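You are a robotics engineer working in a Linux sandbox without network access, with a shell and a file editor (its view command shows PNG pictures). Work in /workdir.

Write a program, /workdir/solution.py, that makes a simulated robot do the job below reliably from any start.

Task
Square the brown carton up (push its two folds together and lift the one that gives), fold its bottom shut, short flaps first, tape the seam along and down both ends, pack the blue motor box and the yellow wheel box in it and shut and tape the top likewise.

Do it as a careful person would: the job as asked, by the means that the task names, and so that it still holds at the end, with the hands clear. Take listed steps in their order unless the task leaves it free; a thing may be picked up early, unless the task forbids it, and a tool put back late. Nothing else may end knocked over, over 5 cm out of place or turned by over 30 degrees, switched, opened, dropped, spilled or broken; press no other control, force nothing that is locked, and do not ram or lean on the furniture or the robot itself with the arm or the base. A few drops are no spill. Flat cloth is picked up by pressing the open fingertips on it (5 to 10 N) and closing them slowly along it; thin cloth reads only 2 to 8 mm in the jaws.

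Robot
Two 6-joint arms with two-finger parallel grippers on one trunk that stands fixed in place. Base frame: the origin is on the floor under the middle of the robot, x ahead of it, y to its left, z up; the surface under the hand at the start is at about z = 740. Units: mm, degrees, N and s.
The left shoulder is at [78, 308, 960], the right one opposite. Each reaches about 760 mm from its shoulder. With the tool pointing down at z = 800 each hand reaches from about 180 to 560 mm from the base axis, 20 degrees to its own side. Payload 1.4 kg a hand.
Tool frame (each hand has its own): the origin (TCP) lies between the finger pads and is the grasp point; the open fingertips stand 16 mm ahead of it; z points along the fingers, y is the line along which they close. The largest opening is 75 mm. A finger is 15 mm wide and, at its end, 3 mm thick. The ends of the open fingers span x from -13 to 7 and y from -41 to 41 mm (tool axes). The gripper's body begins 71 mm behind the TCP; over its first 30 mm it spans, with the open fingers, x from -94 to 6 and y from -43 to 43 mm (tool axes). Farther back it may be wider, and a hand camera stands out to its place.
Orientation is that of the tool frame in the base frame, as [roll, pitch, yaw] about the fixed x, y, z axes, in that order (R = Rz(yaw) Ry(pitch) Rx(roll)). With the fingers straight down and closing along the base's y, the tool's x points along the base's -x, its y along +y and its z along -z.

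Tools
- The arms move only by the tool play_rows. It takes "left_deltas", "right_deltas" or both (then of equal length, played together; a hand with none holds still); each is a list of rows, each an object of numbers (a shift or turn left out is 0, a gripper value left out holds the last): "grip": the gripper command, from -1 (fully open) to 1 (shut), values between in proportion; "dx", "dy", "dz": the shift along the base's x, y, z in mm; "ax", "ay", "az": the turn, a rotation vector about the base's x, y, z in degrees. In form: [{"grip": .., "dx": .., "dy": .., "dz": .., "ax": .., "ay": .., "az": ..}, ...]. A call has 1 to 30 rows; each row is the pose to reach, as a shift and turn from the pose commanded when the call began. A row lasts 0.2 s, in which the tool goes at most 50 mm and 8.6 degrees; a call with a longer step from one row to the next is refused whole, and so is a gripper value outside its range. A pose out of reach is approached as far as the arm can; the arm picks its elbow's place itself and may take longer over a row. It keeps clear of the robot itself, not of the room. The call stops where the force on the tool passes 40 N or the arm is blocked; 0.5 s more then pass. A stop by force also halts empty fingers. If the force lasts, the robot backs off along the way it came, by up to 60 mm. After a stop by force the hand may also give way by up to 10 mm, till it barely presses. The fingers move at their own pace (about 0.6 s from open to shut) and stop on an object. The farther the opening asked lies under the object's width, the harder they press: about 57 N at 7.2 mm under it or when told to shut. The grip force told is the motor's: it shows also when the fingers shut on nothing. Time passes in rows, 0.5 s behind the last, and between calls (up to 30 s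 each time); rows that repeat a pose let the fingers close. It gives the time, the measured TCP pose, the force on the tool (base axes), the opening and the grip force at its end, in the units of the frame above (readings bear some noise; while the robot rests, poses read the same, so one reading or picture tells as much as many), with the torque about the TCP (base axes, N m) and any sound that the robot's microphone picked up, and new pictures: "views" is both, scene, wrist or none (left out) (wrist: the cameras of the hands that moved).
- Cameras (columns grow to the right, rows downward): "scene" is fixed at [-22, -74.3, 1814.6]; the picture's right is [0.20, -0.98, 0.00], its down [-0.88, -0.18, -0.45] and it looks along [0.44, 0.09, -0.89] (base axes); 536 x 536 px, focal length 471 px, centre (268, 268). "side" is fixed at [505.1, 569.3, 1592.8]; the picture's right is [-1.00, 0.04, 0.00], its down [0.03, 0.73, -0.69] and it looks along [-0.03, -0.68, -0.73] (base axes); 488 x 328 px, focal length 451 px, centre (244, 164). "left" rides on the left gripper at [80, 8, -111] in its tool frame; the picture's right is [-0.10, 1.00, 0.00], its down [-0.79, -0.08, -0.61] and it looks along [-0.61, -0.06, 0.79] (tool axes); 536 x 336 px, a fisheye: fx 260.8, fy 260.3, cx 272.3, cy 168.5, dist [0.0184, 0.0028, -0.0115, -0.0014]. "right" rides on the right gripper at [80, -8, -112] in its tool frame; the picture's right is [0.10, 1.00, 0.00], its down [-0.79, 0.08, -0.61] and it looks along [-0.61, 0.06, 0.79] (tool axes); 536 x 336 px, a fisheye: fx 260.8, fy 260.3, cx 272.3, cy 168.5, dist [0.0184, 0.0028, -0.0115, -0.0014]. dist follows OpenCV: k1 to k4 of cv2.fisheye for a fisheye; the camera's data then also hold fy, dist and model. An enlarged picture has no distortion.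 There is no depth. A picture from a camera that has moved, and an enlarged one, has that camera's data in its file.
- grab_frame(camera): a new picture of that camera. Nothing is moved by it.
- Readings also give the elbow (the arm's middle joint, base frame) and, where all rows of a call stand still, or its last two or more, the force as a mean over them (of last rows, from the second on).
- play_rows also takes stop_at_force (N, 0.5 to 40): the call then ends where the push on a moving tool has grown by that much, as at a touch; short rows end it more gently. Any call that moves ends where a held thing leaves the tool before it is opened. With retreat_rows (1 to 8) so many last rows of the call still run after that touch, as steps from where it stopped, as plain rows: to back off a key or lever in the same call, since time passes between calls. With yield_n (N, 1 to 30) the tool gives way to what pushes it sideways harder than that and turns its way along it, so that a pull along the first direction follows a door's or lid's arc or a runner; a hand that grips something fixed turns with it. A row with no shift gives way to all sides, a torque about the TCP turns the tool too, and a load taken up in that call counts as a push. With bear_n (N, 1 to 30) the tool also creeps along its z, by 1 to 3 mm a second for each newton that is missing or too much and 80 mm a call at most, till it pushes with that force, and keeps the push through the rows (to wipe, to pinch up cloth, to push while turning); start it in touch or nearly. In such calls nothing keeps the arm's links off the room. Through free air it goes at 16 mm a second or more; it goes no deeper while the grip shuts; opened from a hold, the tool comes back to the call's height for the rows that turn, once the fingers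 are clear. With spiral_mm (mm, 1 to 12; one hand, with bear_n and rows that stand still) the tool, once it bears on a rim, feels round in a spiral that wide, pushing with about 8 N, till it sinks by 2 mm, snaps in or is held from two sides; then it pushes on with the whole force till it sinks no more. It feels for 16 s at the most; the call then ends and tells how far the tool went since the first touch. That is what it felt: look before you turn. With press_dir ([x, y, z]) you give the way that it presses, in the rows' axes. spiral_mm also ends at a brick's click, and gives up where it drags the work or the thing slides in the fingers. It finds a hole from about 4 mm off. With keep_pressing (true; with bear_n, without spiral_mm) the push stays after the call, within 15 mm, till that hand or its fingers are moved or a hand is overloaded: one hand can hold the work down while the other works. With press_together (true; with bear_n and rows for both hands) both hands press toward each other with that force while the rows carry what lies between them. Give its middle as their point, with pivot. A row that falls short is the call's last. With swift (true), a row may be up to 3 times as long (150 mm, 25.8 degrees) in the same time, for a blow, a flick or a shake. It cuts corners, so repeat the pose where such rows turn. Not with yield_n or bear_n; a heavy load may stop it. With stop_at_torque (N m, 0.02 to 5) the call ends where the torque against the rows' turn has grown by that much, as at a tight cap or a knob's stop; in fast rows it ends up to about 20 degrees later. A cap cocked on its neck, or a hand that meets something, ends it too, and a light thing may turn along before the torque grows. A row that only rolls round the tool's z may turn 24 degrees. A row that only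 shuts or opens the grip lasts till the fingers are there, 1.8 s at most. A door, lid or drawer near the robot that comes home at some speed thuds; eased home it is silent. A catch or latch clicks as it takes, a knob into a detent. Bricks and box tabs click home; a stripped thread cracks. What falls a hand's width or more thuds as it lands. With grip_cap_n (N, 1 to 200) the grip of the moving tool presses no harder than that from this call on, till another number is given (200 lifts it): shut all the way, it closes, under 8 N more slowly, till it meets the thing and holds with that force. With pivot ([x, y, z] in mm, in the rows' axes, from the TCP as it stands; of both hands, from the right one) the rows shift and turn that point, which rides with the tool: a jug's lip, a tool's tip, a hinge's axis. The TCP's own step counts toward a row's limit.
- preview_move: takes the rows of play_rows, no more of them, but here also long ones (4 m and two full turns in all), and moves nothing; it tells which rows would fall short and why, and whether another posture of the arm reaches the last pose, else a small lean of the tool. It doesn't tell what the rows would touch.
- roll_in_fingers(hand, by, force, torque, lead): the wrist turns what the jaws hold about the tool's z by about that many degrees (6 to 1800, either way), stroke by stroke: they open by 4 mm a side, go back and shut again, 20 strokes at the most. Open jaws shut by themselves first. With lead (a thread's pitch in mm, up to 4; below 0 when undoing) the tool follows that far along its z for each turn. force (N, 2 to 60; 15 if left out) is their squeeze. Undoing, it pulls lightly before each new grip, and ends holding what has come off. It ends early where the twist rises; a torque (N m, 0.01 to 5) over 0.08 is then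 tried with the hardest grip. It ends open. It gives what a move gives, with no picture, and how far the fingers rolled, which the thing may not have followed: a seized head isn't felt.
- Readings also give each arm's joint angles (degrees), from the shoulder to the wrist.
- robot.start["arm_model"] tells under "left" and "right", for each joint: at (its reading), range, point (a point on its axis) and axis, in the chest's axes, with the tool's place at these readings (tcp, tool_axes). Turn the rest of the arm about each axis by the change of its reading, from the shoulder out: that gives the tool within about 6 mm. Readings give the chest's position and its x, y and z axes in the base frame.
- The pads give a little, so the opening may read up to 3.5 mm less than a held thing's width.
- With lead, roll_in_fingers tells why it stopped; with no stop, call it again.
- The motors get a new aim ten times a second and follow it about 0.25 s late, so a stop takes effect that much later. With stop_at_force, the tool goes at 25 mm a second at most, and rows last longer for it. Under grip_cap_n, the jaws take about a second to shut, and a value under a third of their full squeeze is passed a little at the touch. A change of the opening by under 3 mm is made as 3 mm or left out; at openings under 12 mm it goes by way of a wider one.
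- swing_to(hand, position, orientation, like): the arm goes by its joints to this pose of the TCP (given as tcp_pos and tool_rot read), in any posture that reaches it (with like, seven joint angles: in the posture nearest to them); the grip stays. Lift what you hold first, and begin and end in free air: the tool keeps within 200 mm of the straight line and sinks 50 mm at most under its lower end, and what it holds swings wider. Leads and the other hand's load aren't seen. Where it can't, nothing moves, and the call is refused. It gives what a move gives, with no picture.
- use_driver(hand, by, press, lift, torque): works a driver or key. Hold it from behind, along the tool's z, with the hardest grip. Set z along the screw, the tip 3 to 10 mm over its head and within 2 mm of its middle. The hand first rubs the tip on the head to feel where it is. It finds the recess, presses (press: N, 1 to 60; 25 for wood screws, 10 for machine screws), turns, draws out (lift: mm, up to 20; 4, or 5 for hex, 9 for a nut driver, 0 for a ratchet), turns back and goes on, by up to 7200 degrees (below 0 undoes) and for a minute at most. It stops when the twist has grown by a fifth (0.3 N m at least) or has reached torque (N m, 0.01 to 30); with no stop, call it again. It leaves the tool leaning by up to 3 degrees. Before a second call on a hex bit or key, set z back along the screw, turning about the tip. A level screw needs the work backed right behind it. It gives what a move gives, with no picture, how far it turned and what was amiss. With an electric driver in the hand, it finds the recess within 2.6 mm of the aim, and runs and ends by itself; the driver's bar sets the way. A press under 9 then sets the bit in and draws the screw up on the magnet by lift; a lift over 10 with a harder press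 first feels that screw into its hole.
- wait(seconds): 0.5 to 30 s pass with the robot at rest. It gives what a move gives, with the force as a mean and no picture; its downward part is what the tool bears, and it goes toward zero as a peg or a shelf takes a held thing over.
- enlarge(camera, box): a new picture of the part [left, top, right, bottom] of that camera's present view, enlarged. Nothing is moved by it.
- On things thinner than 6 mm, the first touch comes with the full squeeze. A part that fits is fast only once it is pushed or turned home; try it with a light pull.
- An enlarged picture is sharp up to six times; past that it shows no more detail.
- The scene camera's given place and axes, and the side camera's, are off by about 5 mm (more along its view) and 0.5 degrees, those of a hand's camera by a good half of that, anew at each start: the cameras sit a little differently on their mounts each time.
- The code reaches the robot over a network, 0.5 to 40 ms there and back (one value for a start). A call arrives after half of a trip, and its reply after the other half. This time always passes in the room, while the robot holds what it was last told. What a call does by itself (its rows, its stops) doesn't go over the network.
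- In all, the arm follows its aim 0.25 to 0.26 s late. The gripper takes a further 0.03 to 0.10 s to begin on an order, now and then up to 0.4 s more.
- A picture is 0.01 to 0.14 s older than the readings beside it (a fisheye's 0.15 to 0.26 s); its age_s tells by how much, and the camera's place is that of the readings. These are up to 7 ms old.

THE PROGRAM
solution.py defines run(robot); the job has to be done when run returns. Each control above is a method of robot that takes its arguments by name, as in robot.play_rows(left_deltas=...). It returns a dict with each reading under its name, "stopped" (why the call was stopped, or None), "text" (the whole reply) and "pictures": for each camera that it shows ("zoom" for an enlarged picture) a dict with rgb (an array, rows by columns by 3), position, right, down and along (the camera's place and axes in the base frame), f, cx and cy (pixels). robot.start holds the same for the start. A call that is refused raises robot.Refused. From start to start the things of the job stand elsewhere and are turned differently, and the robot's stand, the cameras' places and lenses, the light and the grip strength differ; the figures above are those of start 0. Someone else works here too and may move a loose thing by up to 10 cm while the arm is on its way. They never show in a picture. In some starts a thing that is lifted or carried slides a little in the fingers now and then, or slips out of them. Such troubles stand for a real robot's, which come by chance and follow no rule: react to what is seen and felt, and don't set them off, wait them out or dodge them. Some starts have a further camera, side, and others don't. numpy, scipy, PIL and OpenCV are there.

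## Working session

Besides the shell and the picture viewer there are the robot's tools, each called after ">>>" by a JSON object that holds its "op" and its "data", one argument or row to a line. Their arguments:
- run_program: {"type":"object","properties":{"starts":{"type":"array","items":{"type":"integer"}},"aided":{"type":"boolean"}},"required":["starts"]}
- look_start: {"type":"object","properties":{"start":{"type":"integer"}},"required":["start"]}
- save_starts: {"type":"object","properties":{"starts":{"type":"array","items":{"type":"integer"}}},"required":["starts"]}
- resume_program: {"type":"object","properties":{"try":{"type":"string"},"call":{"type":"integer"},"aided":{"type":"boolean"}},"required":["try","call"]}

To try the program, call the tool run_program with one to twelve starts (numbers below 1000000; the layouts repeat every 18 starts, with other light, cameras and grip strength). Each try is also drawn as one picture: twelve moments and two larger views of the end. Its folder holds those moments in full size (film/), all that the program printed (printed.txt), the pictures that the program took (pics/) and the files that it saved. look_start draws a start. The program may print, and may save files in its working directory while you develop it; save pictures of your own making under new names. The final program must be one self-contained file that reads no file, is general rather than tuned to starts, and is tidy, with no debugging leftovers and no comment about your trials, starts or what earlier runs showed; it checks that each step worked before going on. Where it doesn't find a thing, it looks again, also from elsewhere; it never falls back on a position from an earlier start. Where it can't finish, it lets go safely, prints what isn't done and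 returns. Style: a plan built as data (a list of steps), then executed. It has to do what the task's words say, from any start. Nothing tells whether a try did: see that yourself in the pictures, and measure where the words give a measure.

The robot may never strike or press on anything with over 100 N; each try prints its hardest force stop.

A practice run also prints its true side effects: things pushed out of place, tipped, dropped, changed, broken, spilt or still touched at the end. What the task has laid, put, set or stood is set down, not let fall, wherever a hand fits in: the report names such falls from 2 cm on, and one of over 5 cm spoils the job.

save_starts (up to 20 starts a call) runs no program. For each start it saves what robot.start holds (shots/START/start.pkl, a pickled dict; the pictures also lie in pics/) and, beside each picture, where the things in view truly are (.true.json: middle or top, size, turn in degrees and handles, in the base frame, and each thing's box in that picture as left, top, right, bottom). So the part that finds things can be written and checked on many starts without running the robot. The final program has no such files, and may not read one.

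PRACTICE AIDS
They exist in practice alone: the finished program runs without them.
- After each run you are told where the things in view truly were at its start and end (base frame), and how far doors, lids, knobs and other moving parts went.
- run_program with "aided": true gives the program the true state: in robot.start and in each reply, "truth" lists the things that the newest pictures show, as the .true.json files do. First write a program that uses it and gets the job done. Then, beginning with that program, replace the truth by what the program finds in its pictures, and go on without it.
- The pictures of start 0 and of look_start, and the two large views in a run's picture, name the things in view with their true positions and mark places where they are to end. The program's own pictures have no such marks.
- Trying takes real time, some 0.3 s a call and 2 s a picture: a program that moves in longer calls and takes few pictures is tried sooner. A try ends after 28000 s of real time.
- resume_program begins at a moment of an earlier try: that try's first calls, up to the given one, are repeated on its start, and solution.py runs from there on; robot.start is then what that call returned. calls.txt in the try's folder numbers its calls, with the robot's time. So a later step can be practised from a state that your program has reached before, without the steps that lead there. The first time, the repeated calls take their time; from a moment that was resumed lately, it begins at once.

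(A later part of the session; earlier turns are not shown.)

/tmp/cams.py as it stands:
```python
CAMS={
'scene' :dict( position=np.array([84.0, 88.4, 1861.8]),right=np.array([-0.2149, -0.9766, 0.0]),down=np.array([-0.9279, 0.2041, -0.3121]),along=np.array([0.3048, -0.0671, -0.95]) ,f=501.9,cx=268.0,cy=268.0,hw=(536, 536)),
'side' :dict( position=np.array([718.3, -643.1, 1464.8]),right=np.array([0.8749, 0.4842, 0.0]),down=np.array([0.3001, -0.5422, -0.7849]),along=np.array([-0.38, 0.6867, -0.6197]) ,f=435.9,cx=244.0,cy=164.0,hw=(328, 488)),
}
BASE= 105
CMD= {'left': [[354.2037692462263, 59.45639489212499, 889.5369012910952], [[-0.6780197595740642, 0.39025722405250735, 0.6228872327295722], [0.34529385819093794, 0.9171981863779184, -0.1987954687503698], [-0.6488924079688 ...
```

View /workdir/v/a.png

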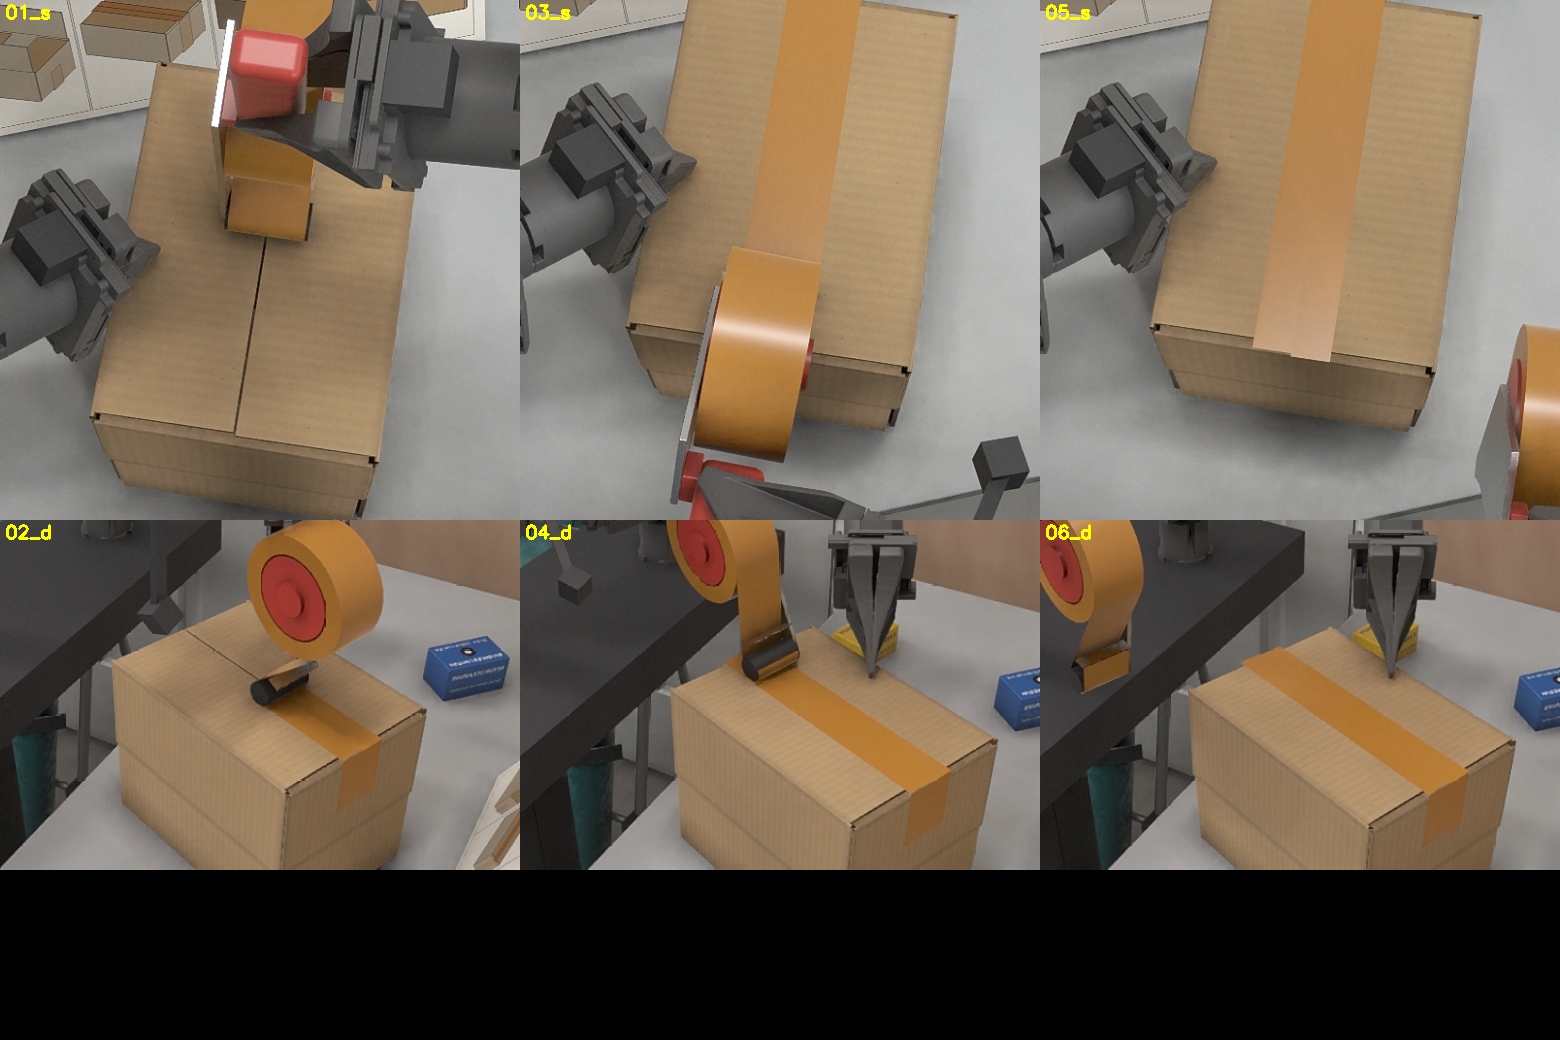

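```bash
cd /workdir; ls dev; cat dev/mk.sh; cat dev/xb.py; cat dev/gun.py; cat dev/e20.py
```

```text
cam.py
dry.py
dv.py
e1.py
e10.py
e11.py
e12.py
e13.py
e14.py
e15.py
e16.py
e17.py
e18.py
e19.py
e2.py
e20.py
e3.py
e4.py
e5.py
e6.py
e7.py
e8.py
e9.py
g1.py
g2.py
gun.py
kin.py
mk.sh
sheet.py
show.py
t2.py
t_kin.py
xb.py
#!/bin/bash
# mk.sh EXP START [RUN CALL]   (RUN, CALL: restores the commanded poses at that resume point)
cd /workdir
python3 - <<Q > /tmp/cams.py
import pickle,json,glob,os
s=pickle.load(open('shots/$2/start.pkl','rb'))
print('CAMS={')
for c in ('scene','side'):
    if c not in s['pictures']: continue
    p=s['pictures'][c]
    print(repr(c),':dict(',','.join(f"{k}=np.array({p[k].tolist()})" for k in ('position','right','down','along')),f",f={p['f']},cx={p['cx']},cy={p['cy']},hw={p['rgb'].shape[:2]}),")
print('}')
call=int('0$4'); cmd=None
if '$3':
    f=glob.glob('runs/$3_*')[0]+'/cmd.json'
    if os.path.exists(f):
        L=[e for e in json.load(open(f)) if e[0]<=call]
        if L: cmd=L[-1][1]
print('BASE=',call); print('CMD=',cmd)
Q
cat dev/kin.py dev/cam.py /tmp/cams.py dev/xb.py dev/gun.py dev/$1.py > solution.py
from PIL import Image
import json
np.set_printoptions(precision=1,suppress=True,linewidth=170)
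class Count:
    def __init__(s,r): s.r=r; s.n=BASE; s.start=r.start
    def __getattr__(s,k):
        f=getattr(s.r,k)
        def g(**kw): s.n+=1; return f(**kw)
        return g
class X:
    """experiment helper"""
    def __init__(s,robot,cmd=None):
        s.r=Count(robot); s.log=[]; s.last=dict(robot.start); s.n=0
        s.cmd={h:s.pose(h) for h in SIDE}
        if CMD: s.cmd={h:(np.array(c[0]),np.array(c[1])) for h,c in CMD.items()}
        if cmd: s.cmd.update(cmd)
        s.save()
        s.T={}
        s.tr(robot.start)
    def save(s):
        s.log.append((s.r.n,{h:(c[0].tolist(),c[1].tolist()) for h,c in s.cmd.items()})); json.dump(s.log,open('cmd.json','w'))
    def tr(s,r):
        if r.get('truth'): s.T={t['name']:t for t in r['truth']}
    def pose(s,h): return np.array(s.last[h+'_tcp_pos'],float),from_rpy(s.last[h+'_tool_rot'])
    def upd(s,r):
        s.last.update(r); s.tr(r); return r
    def st(s,tag,hs=('left','right')):
        o=tag
        for h in hs:
            p,R=s.pose(h)
            o+=f" |{h[0]} p{p} e{p-s.cmd[h][0]} r{rotvec(R@s.cmd[h][1].T)} F{np.array(s.last[h+'_contact_force'])} w{s.last[h+'_width']:.1f}"
        if s.last.get('stopped'): o+=' STOP '+str(s.last['stopped'])[11:110].replace('the force on the tool ','').replace('changed by as much as was asked; the commanded pose now','touch')[:70]
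        snd=[l for l in s.last['text'].split('\n') if not l.startswith(('t:','left_','right_','chest','left joints allow','right joints allow','stopped in')) and l!='taken' and 'times; it has' not in l and 'stops so far' not in l]
        print(o,*snd)
    def go(s,tag='',v=30,w=6,hold=0,quiet=False,**kw):
        """left/right = list of (p,R[,grip]) way points"""
        W={h:kw.pop(h) for h in SIDE if h in kw}
        W={h:(x if isinstance(x,list) else [x]) for h,x in W.items()}
        cur={h:s.cmd[h] for h in W}; rows={h:[] for h in W}
        for k in range(max(len(x) for x in W.values())):
            T={h:x[min(k,len(x)-1)] for h,x in W.items()}
            T={h:(cur[h][0] if t[0] is None else np.array(t[0],float),cur[h][1] if t[1] is None else t[1],t[2] if len(t)>2 else None) for h,t in T.items()}
            n=max(1,*[int(np.ceil(max(np.linalg.norm(T[h][0]-cur[h][0])/v,np.linalg.norm(rotvec(T[h][1]@cur[h][1].T))/w))) for h in W])
            for h in W:
                rv=rotvec(T[h][1]@cur[h][1].T)
                for i in range(1,n+1): rows[h].append((cur[h][0]+(T[h][0]-cur[h][0])*i/n,from_rotvec(rv*i/n)@cur[h][1],T[h][2]))
                cur[h]=T[h][:2]
        for h in W: rows[h]+=[rows[h][-1]]*hold
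        N=len(rows[h])
        for h in W:
            m=min(((ik(h,p,R)[1],i) for i,(p,R,g) in enumerate(rows[h])))
            if m[0]<0: print('  IK!',tag,h,m,ik(h,*rows[h][m[1]][:2])[0])
        for a in range(0,N,30):
            args={}
            for h in W:
                out=[]
                for p,R,g in rows[h][a:a+30]:
                    d=p-s.cmd[h][0]; rv=rotvec(R@s.cmd[h][1].T)
                    row=dict(zip(('dx','dy','dz','ax','ay','az'),[round(float(x),3) for x in (*d,*rv)]))
                    if g is not None: row['grip']=float(g)
                    out.append(row)
                args[h+'_deltas']=out
            r=s.upd(s.r.play_rows(**args,**kw))
            for h in W: s.cmd[h]=rows[h][a:a+30][-1][:2]
            if r['stopped'] or 'out of reach' in r['text']:
                if not (quiet and 'as was asked' in str(r['stopped'])): s.st(tag,W)
                for h in (SIDE if 'measured one' in r['text'] else W): s.cmd[h]=s.pose(h)
                s.save(); return r
            s.save()
        if not quiet: s.st(tag,W)
        return r
    def grip(s,h,g,**kw): return s.go('grip',**{h:(None,None,g)},hold=1,**kw)
    def shot(s,cam,name,at=None,size=300):
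        if at is None: r=s.r.grab_frame(camera=cam); p=r['pictures'][cam]
        else:
            if cam in SIDE: c=s.r.grab_frame(camera=cam)['pictures'][cam]
            else: c=CAMS[cam]
            px,z=project(c,at); hs=size/2*c['f']/z; H,Wd=(c['rgb'].shape[:2] if 'rgb' in c else c['hw'])
            hs=min(hs,H/2-1); px=np.clip(px,[hs,hs],[Wd-hs,H-hs])
            r=s.r.enlarge(camera=cam,box=[int(px[0]-hs),int(px[1]-hs),int(px[0]+hs),int(px[1]+hs)]); p=r['pictures']['zoom']
        s.tr(r); s.n+=1
        Image.fromarray(p['rgb']).save(f'x{s.n:02d}_{name}.png')
        return p
    def ang(s,k='wall'):
        for n,t in s.T.items():
            if k=='wall' and n.endswith((' left wall',' right wall')): return t['now']
            if k=='wall' and n.endswith('back wall'): return 180-t['now']
            if n.endswith(k): return t['now']
    def angles(s):
        print('   ',' '.join(''.join(w[0] for w in k.split()[2:])+':%d'%t['now'] for k,t in sorted(s.T.items()) if 'now' in t),[ (k,t.get('centre'),t.get('yaw'),t.get('tilt')) for k,t in s.T.items() if k in('brown carton',)])
def tipat(p,R): return np.array(p,float)-R@vec(0,0,16),R
def down(az,tilt=0,tdir=None):
    """fingers down, camera side towards azimuth az; tilted so that the fingers point towards tdir"""
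    R=axes(-UP,(math.cos(az*D2R),math.sin(az*D2R),0))
    if tilt: R=rot((math.sin(tdir*D2R),-math.cos(tdir*D2R),0),tilt)@R
    return R
def fit(h,p,R,m=4):
    """tip pose, pitched outward as little as the joints need"""
    p=np.array(p,float); r=unit((p-vec(60,300*SIDE[h],0))*(1,1,0)); ax=np.cross(r,UP)
    for a in range(0,60,2):
        for sg in (1,-1):
            T=tipat(p,rot(ax,a*sg)@R)
            if ik(h,*T)[1]>m: return T
    print('nofit',h,p); return tipat(p,R)
def settle(x,h,p,n=2,**kw):
    """bring the reading onto p"""
    for i in range(n):
        e=np.array(p)-x.pose(h)[0]
        if abs(e[2])<0.5 and np.linalg.norm(e)<2: break
        x.go('s',**{h:(x.cmd[h][0]+e,None)},quiet=True,**kw)
def ctr(x):
    """flat carton: y of the left fold, x of wall"""
    for n,off in (('brown carton',120),('brown carton left wall',85),('brown carton back wall',290),('brown carton right wall',325)):
        if n in x.T: c=x.T[n]['centre']; return c[0],c[1]+off
def gunR(psi,A):
    T=vec(math.cos(psi*D2R),math.sin(psi*D2R),0); w=np.cross(UP,T); a=A*D2R
    u=-UP*math.cos(a)+T*math.sin(a); v=np.cross(w,u)
    return np.column_stack([u,v,w])
def gripR(t,s=1):
    z=vec(math.sin(t*D2R),0,-math.cos(t*D2R)); return axes(z,(s,0,0))
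GRIP=vec(-38,-17,-3); ROLLER=vec(141.5,-50.5,0); GT=15
def hold(C,a,along,over,F,pitch=25,gap=0,zt=931):
    """left hand lying across the seam; a = direction towards the left"""
    z=unit(-a*math.cos(pitch*D2R)-UP*math.sin(pitch*D2R)); R=axes(z,-UP); T=np.cross(UP,a)
    P=C+T*along-a*over+UP*(zt+gap)
    return (*loaded('left',P-R@vec(7,0,16),R,-UP*F,P),1)
def jpath(h,A,B,n=12):
    qa,qb=ik(h,*A[:2])[0],ik(h,*B[:2])[0]; oa=A[0]-fk(h,qa)[0]; ob=B[0]-fk(h,qb)[0]
    return [fk(h,qa+(qb-qa)*k/n) for k in range(1,n)]+[B]
def gtool(roller,psi,A):
    Gn=gunR(psi,A); return roller+Gn@(GRIP-ROLLER),Gn@gripR(GT)
def gcmd(roller,psi,A,F=(0,0,0)):
    p,R=gtool(roller,psi,A); Gn=gunR(psi,A)
    p1,R1=loaded('right',p,R,UP*4.0,roller+Gn@(vec(25,0,0)-ROLLER))
    p2,R2=loaded('right',p,R,F,roller)
    return p1+p2-p,R2@R.T@R1
def groller(x):
    p,R=x.pose('right'); G=R@gripR(GT).T
    return p+G@(ROLLER-GRIP),G
def ginfo(x):
    r,G=groller(x); t=x.T.get('red tape gun',{})
    print('    roller',r,'A %.0f'%(180+math.degrees(math.acos(G[2,0]))),'ctr',r-G@ROLLER,t.get('centre'),'hdl',r+G@(vec(-94,-17,0)-ROLLER),t.get('handles'),[k for k in x.T if 'tape' in k and 'gun' not in k])
FRIC=vec(1.0,1.0,1.0,0.1,0.1,0.1)
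def jac(h,p,R,at):
    q=ik(h,p,R)[0]; p0,R0=fk(h,q); loc=R.T@(at-p); J=np.zeros((3,6))
    for i in range(6):
        p1,R1=fk(h,q+np.eye(6)[i]*0.01); J[:,i]=(p1+R1@loc-p0-R0@loc)/(10*D2R)
    return q,J
def gforce(cmd,p,R):
    G=R@gripR(GT).T; r=p+G@(ROLLER-GRIP)
    q,J=jac('right',p,R,r); Jc=jac('right',p,R,p+G@(vec(25,0,0)-GRIP))[1]
    tau=(ik('right',*cmd)[0]-q)*D2R*STIFFNESS-Jc.T@(UP*4.0)
    F=np.linalg.lstsq(J.T/FRIC[:,None],tau/FRIC,rcond=None)[0]
    return F,tau-J.T@F

def dirv(az): return vec(math.cos(az*D2R),math.sin(az*D2R),0)
def straddle(C,T,along,z,F,pitch=55,side=0):
    R=axes(-T*math.sin(pitch*D2R)-UP*math.cos(pitch*D2R),-UP); P=C+T*along+UP*z+np.cross(T,UP)*side
    return (*loaded('left',P-R@vec(7,0,16),R,-UP*F,P),-1)
def aside(C,T,along,z,F,side=68,pitch=65,turn=45):
    a=np.cross(T,UP); d=-T*math.cos(turn*D2R)-a*math.sin(turn*D2R)
    R=axes(d*math.sin(pitch*D2R)-UP*math.cos(pitch*D2R),-UP); P=C+T*along+UP*z+a*side
    return (*loaded('left',P-R@vec(7,0,16),R,-UP*F,P),1)
def run(robot):
    C=vec(429,12,0); psi=159; T=dirv(psi); a=np.cross(T,UP); M=np.array([T,a,UP]); zt=931
    x=X(robot)
    def look(s=0,size=330):
        x.shot('scene','s',at=C+T*s+UP*910,size=size); x.shot('side','d',at=C+T*s+UP*910,size=size); x.angles()
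    def info(tag):
        F,res=gforce(x.cmd['right'],*x.pose('right')); r,G=groller(x)
        print(tag,'roller',M@(r-C),'A %.0f'%(270+math.degrees(math.atan2(-G[2,0],-G[:,0]@T))),'w',(M@G[:,2])[::2]*57.3,'F',M@F,[l for l in x.last['text'].split('\n') if 'heard' in l])
    def g(s,z,k,F,A,pull=1,r=12):
        n=UP*math.sin(k*D2R)-T*math.cos(k*D2R); t=UP*math.cos(k*D2R)+T*math.sin(k*D2R)
        return gcmd(C+T*s+UP*(zt+z)+n*r,psi,A,-n*F+t*pull)
    def go(tag,*ws,v=6,**kw): x.go(tag,right=[g(*w) for w in ws],v=v,quiet=True,**kw); info(tag)
    go('touch',(-144,-60,0,0,356,0),(-124,-60,0,0,356,0),(-124,-60,0,5,356,0),hold=2)
    go('up',(-124,-8,0,5,356))
    for k in (30,60,90): go(k,*[(-116,-8,kk,5+kk/45,356-kk/15,1,20) for kk in (k-20,k-10,k)])
    go('top',(-70,0,90,7,347)); go('top',(-25,0,90,7,345))
    x.go('l',left=[straddle(C,T,30,zt,3),straddle(C,T,35,zt+25,0),aside(C,T,30,zt+25,0),aside(C,T,10,zt,2),aside(C,T,10,zt,18)],v=12); look()
    go('top',(40,0,90,7,332)); go('top',(116,0,90,7,318)); 
    for k in (120,150,180): go(k,*[(116,-8,kk,7-(kk-90)/45,318-(kk-90)/15,1,20) for kk in (k-20,k-10,k)])
    go('down',(124,-35,180,5,312));go('down',(124,-62,180,5,312)); look(60)
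    for A in (318,324,330,336): go('cut',(124,-62,180,5,A,0),hold=1)
    go('off',(124,-62,180,0,336,0),(150,-50,180,0,330,0),(170,20,180,0,330,0))
    x.go('g',right=gcmd(C+T*170+UP*950-a*150,psi,330)); look(60)
```

```bash
cd /workdir; cat dev/kin.py dev/cam.py dev/dv.py dev/show.py dev/dry.py; cat runs/042*/calls.txt | tail -30 | cut -c1-200
```

```text
import math
import numpy as np
from scipy.spatial.transform import Rotation

D2R = math.pi / 180
UP = np.array([0.0, 0.0, 1.0])


def vec(*a):
    return np.array(a, float)


def unit(v):
    v = np.asarray(v, float)
    return v / (np.linalg.norm(v) + 1e-12)


def rot(axis, deg):
    x, y, z = unit(axis)
    c, s = math.cos(deg * D2R), math.sin(deg * D2R)
    k = 1 - c
    return np.array([[c + x * x * k, x * y * k - z * s, x * z * k + y * s],
                     [y * x * k + z * s, c + y * y * k, y * z * k - x * s],
                     [z * x * k - y * s, z * y * k + x * s, c + z * z * k]])


def rotvec(R):
    return Rotation.from_matrix(R).as_rotvec() / D2R


def from_rotvec(v):
    return Rotation.from_rotvec(np.asarray(v, float) * D2R).as_matrix()


def from_rpy(a):
    return Rotation.from_euler('xyz', a, degrees=True).as_matrix()


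def to_rpy(R):
    return Rotation.from_matrix(R).as_euler('xyz', degrees=True)


def axes(z, x):
    """Tool orientation with the fingers along z and the camera side towards x."""
    z = unit(z)
    x = unit(np.asarray(x, float) - z * np.dot(x, z))
    return np.column_stack([x, np.cross(z, x), z])


SIDE = {'left': 1.0, 'right': -1.0}
LO = vec(-148, -88, 2, -88, 2, -118)
HI = vec(173, 118, 175, 88, 178, 118)
L_UP, L_FORE, A_FORE, L_WRIST, L_TOOL, X_TOOL = 264.0, 252.2, 13.76, 74.0, 166.1, 44.5


def fk(hand, q, links=False):
    s = SIDE[hand]
    az = -s * q[0] * D2R
    r = vec(math.cos(az), math.sin(az), 0)
    t = vec(-math.sin(az), math.cos(az), 0)
    d = lambda a: r * math.sin(a * D2R) + UP * math.cos(a * D2R)
    sh = vec(60, 300 * s, 960) + 20 * r
    el = sh + L_UP * d(q[1])
    w1 = el + L_FORE * d(q[1] + q[2] - A_FORE)
    p = q[1] + q[2] + q[3]
    w2 = w1 + L_WRIST * d(p)
    R = np.column_stack([d(p + 90), t, d(p)])
    R = R @ rot((1, 0, 0), -s * (q[4] - 90)) @ rot((0, 0, 1), -s * q[5])
    tcp = w2 + R @ vec(X_TOOL, 0, L_TOOL)
    return (tcp, R, [sh, el, w1, w2]) if links else (tcp, R)


def ik(hand, p, R):
    """Joint angles (elbow up) for a tool pose and their least distance from a limit, in degrees."""
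    s = SIDE[hand]
    w2 = p - R @ vec(X_TOOL, 0, L_TOOL) - vec(60, 300 * s, 960)
    az = math.atan2(w2[1], w2[0])
    r = vec(math.cos(az), math.sin(az), 0)
    t = vec(-math.sin(az), math.cos(az), 0)
    z = R[:, 2]
    lat = math.asin(max(-1, min(1, z @ t))) / D2R
    pitch = math.atan2(z @ r, z[2]) / D2R % 360
    rad = w2 @ r - 20 - L_WRIST * math.sin(pitch * D2R)
    h = w2[2] - L_WRIST * math.cos(pitch * D2R)
    dist = math.hypot(rad, h)
    c = (dist ** 2 - L_UP ** 2 - L_FORE ** 2) / (2 * L_UP * L_FORE)
    bend = math.acos(max(-1, min(1, c)))
    q1 = (math.atan2(rad, h) - math.atan2(L_FORE * math.sin(bend), L_UP + L_FORE * math.cos(bend))) / D2R
    q2 = bend / D2R + A_FORE
    xn = r * math.cos(pitch * D2R) - UP * math.sin(pitch * D2R)
    roll = math.atan2(np.cross(xn, R[:, 0]) @ z, xn @ R[:, 0]) / D2R
    q = vec(-s * az / D2R, q1, q2, pitch - q1 - q2, 90 + s * lat, -s * roll)
    margin = min((q - LO).min(), (HI - q).min(), (L_UP + L_FORE - dist) * 0.6)
    return q, margin


STIFFNESS = vec(245, 240, 135, 17, 15, 10)


def loaded(hand, p, R, force, at=None):
    """The pose to command so that the soft arm rests at (p, R) while it pushes with force at the point at."""
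    q = ik(hand, p, R)[0]
    p0, R0 = fk(hand, q)
    local = R.T @ ((p + R[:, 2] * 16 if at is None else at) - p)
    J = np.zeros((3, 6))
    for i in range(6):
        p1, R1 = fk(hand, q + np.eye(6)[i] * 0.01)
        J[:, i] = (p1 + R1 @ local - p0 - R0 @ local) / (10 * D2R)
    p1, R1 = fk(hand, q + J.T @ np.asarray(force, float) / STIFFNESS / D2R)
    return p + p1 - p0, R1 @ R0.T @ R
import cv2


def project(pic, pts):
    """Pixels of base-frame points in a picture, and their depth."""
    d = np.asarray(pts, float) - pic['position']
    x, y, z = d @ pic['right'], d @ pic['down'], d @ pic['along']
    if pic.get('model') == 'fisheye':
        r = np.hypot(x, y) + 1e-9
        a = np.arctan2(r, z)
        k = pic['dist']
        a = a * (1 + k[0] * a ** 2 + k[1] * a ** 4 + k[2] * a ** 6 + k[3] * a ** 8)
        x, y = x * a / r, y * a / r
    else:
        x, y = x / np.maximum(z, 1e-3), y / np.maximum(z, 1e-3)
    return np.stack([pic['cx'] + pic['f'] * x - 0.5, pic['cy'] + pic.get('fy', pic['f']) * y - 0.5], -1), z


def rays(pic, px):
    px = np.asarray(px, float)
    x = (px[..., 0] + 0.5 - pic['cx']) / pic['f']
    y = (px[..., 1] + 0.5 - pic['cy']) / pic.get('fy', pic['f'])
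    z = np.ones_like(x)
    if pic.get('model') == 'fisheye':
        r = np.hypot(x, y) + 1e-9
        a, k = r.copy(), pic['dist']
        for _ in range(8):
            a = r / (1 + k[0] * a ** 2 + k[1] * a ** 4 + k[2] * a ** 6 + k[3] * a ** 8)
        x, y, z = x / r * np.sin(a), y / r * np.sin(a), np.cos(a)
    d = x[..., None] * pic['right'] + y[..., None] * pic['down'] + z[..., None] * pic['along']
    return d / np.linalg.norm(d, axis=-1, keepdims=True)


def on_level(pic, px, z):
    d = rays(pic, px)
    return pic['position'] + d * ((z - pic['position'][2]) / d[..., 2])[..., None]


def sample(pic, pts, image=None):
    px, depth = project(pic, pts)
    px[depth <= 0] = -9
    px = px.astype(np.float32)
    return cv2.remap(pic['rgb'] if image is None else image, px[..., 0], px[..., 1], cv2.INTER_LINEAR)
import sys,pickle,json,glob,os
exec(open('/workdir/dev/kin.py').read()); exec(open('/workdir/dev/cam.py').read())
from PIL import Image
np.set_printoptions(precision=1,suppress=True,linewidth=170)
def start(i): return pickle.load(open(f'/workdir/shots/{i}/start.pkl','rb'))
def truth(i):
    T={}
    for j in (i,i%18,i%18+18):
        for f in glob.glob(f'/workdir/shots/{j}/pics/*.true.json'):
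            for t in json.load(open(f))['things']: T.setdefault(t['name'],t)
    return T
def loadpic(path):
    p=json.load(open(path[:-4]+'.json'))
    for k in ('position','right','down','along','dist'):
        if k in p: p[k]=np.array(p[k])
    p['rgb']=np.array(Image.open(path).convert('RGB')); return p
def grid(ims,n,size=None):
    if size: ims=[cv2.resize(i,size,interpolation=cv2.INTER_AREA) for i in ims]
    h=max(i.shape[0] for i in ims); w=max(i.shape[1] for i in ims)
    ims=[np.pad(i,((0,h-i.shape[0]),(0,w-i.shape[1]),(0,0))) for i in ims]
    while len(ims)%n: ims.append(ims[0]*0)
    return np.vstack([np.hstack(ims[r:r+n]) for r in range(0,len(ims),n)])
def save(im,name='a'): Image.fromarray(im).save(f'/workdir/v/{name}.png')
def label(im,t): cv2.putText(im,str(t),(5,18),0,0.6,(255,255,0),2); return im
def topview(p,z,x0=-200,x1=1000,y0=-800,y1=800,s=3.0):
    X,Y=np.meshgrid(np.arange(x1,x0,-s),np.arange(y1,y0,-s),indexing='ij')
    im=sample(p,np.stack([X,Y,X*0+z],-1)).copy()
    for x in range(int(np.ceil(x0/100))*100,x1+1,100):
        for y in range(int(np.ceil(y0/100))*100,y1+1,100):
            cv2.circle(im,(int((y1-y)/s),int((x1-x)/s)),2 if (x==0 or y==0) else 1,(255,0,0) if (x==0 or y==0) else (0,255,255),-1)
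    return im
def lastrun(k=1): return sorted(glob.glob('/workdir/runs/*'),key=lambda d:int(os.path.basename(d).split('_')[0]))[-k]
def lastzoom(k=-1,run=None): return loadpic(sorted(glob.glob((run or lastrun())+'/pics/*zoom.png'))[k])
def plane(p,o,ex,ey,xr,yr,s=4,step=10):
    X,Y=np.meshgrid(np.arange(*xr,1/s),np.arange(yr[1],yr[0],-1/s))
    im=sample(p,o+X[...,None]*ex+Y[...,None]*ey).copy(); im=np.clip(im*1.4,0,255).astype(np.uint8)
    for x in range(int(np.ceil(xr[0]/step))*step,xr[1],step):
        for y in range(int(np.ceil(yr[0]/step))*step,yr[1],step):
            cv2.circle(im,(int((x-xr[0])*s),int((yr[1]-y)*s)),2 if (x==0 or y==0) else 1,(255,0,0) if (x==0 or y==0) else (0,255,255),-1)
    return im
exec(open('/workdir/dev/dv.py').read())
d=lastrun(); n=int(sys.argv[1]) if len(sys.argv)>1 else 3; sz=int(sys.argv[2]) if len(sys.argv)>2 else 450
fs=sorted(glob.glob(d+'/x*.png'))
if len(sys.argv)>3: fs=[fs[int(i)-1] for i in sys.argv[3].split(',')]
ims=[]
for f in fs:
    im=np.array(Image.open(f).convert('RGB')); k=sz/max(im.shape[:2]); im=cv2.resize(im,None,fx=k,fy=k,interpolation=cv2.INTER_AREA)
    im=(255*(im/255.)**0.8).astype(np.uint8)
    ims.append(label(im,os.path.basename(f)[1:-4]))
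save(grid(ims,n))
import sys,pickle,os,io,contextlib
src=open('/workdir/solution.py').read(); os.chdir('/tmp'); exec(src)
class Mock:
    def __init__(s):
        s.start=pickle.load(open('/workdir/shots/9/start.pkl','rb')); s.st=dict(s.start)
        if CMD:
            for h,c in CMD.items(): s.st[h+'_tcp_pos']=c[0]; s.st[h+'_tool_rot']=to_rpy(np.array(c[1]))
        s.start=dict(s.st)
    def play_rows(s,**kw):
        for h in SIDE:
            if h+'_deltas' in kw:
                r=kw[h+'_deltas'][-1]
                s.st[h+'_tcp_pos']=np.array(s.st[h+'_tcp_pos'])+[r[k] for k in('dx','dy','dz')]
                s.st[h+'_tool_rot']=to_rpy(from_rotvec([r[k] for k in('ax','ay','az')])@from_rpy(s.st[h+'_tool_rot']))
        return {**s.st,'stopped':None,'text':''}
    def wait(s,**kw): return {**s.st,'stopped':None,'text':''}
    def grab_frame(s,camera): return s.st
    def enlarge(s,**kw): return {'pictures':{'zoom':s.st['pictures']['scene']}}
f=io.StringIO()
with contextlib.redirect_stdout(f): run(Mock())
L=[l for l in f.getvalue().split('\n') if 'IK!' in l]; print('\n'.join(L[:12]) or 'IK ok')
103 208.2 s play_rows
104 208.2 s enlarge
105 208.3 s enlarge
106 211.5 s play_rows
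107 214.0 s play_rows
108 215.1 s play_rows
109 216.2 s play_rows
110 217.4 s play_rows
111 219.9 s play_rows
112 222.2 s play_rows
113 227.8 s play_rows
114 227.8 s enlarge
115 228.0 s enlarge
116 232.2 s play_rows
117 236.8 s play_rows
118 237.9 s play_rows
119 239.0 s play_rows
120 240.2 s play_rows
121 241.7 s play_rows
122 243.2 s play_rows
123 243.2 s enlarge
124 243.4 s enlarge
125 245.2 s play_rows
126 246.7 s play_rows
127 248.2 s play_rows
128 249.8 s play_rows
129 255.3 s play_rows
130 257.0 s play_rows
131 257.0 s enlarge
132 257.2 s enlarge
```

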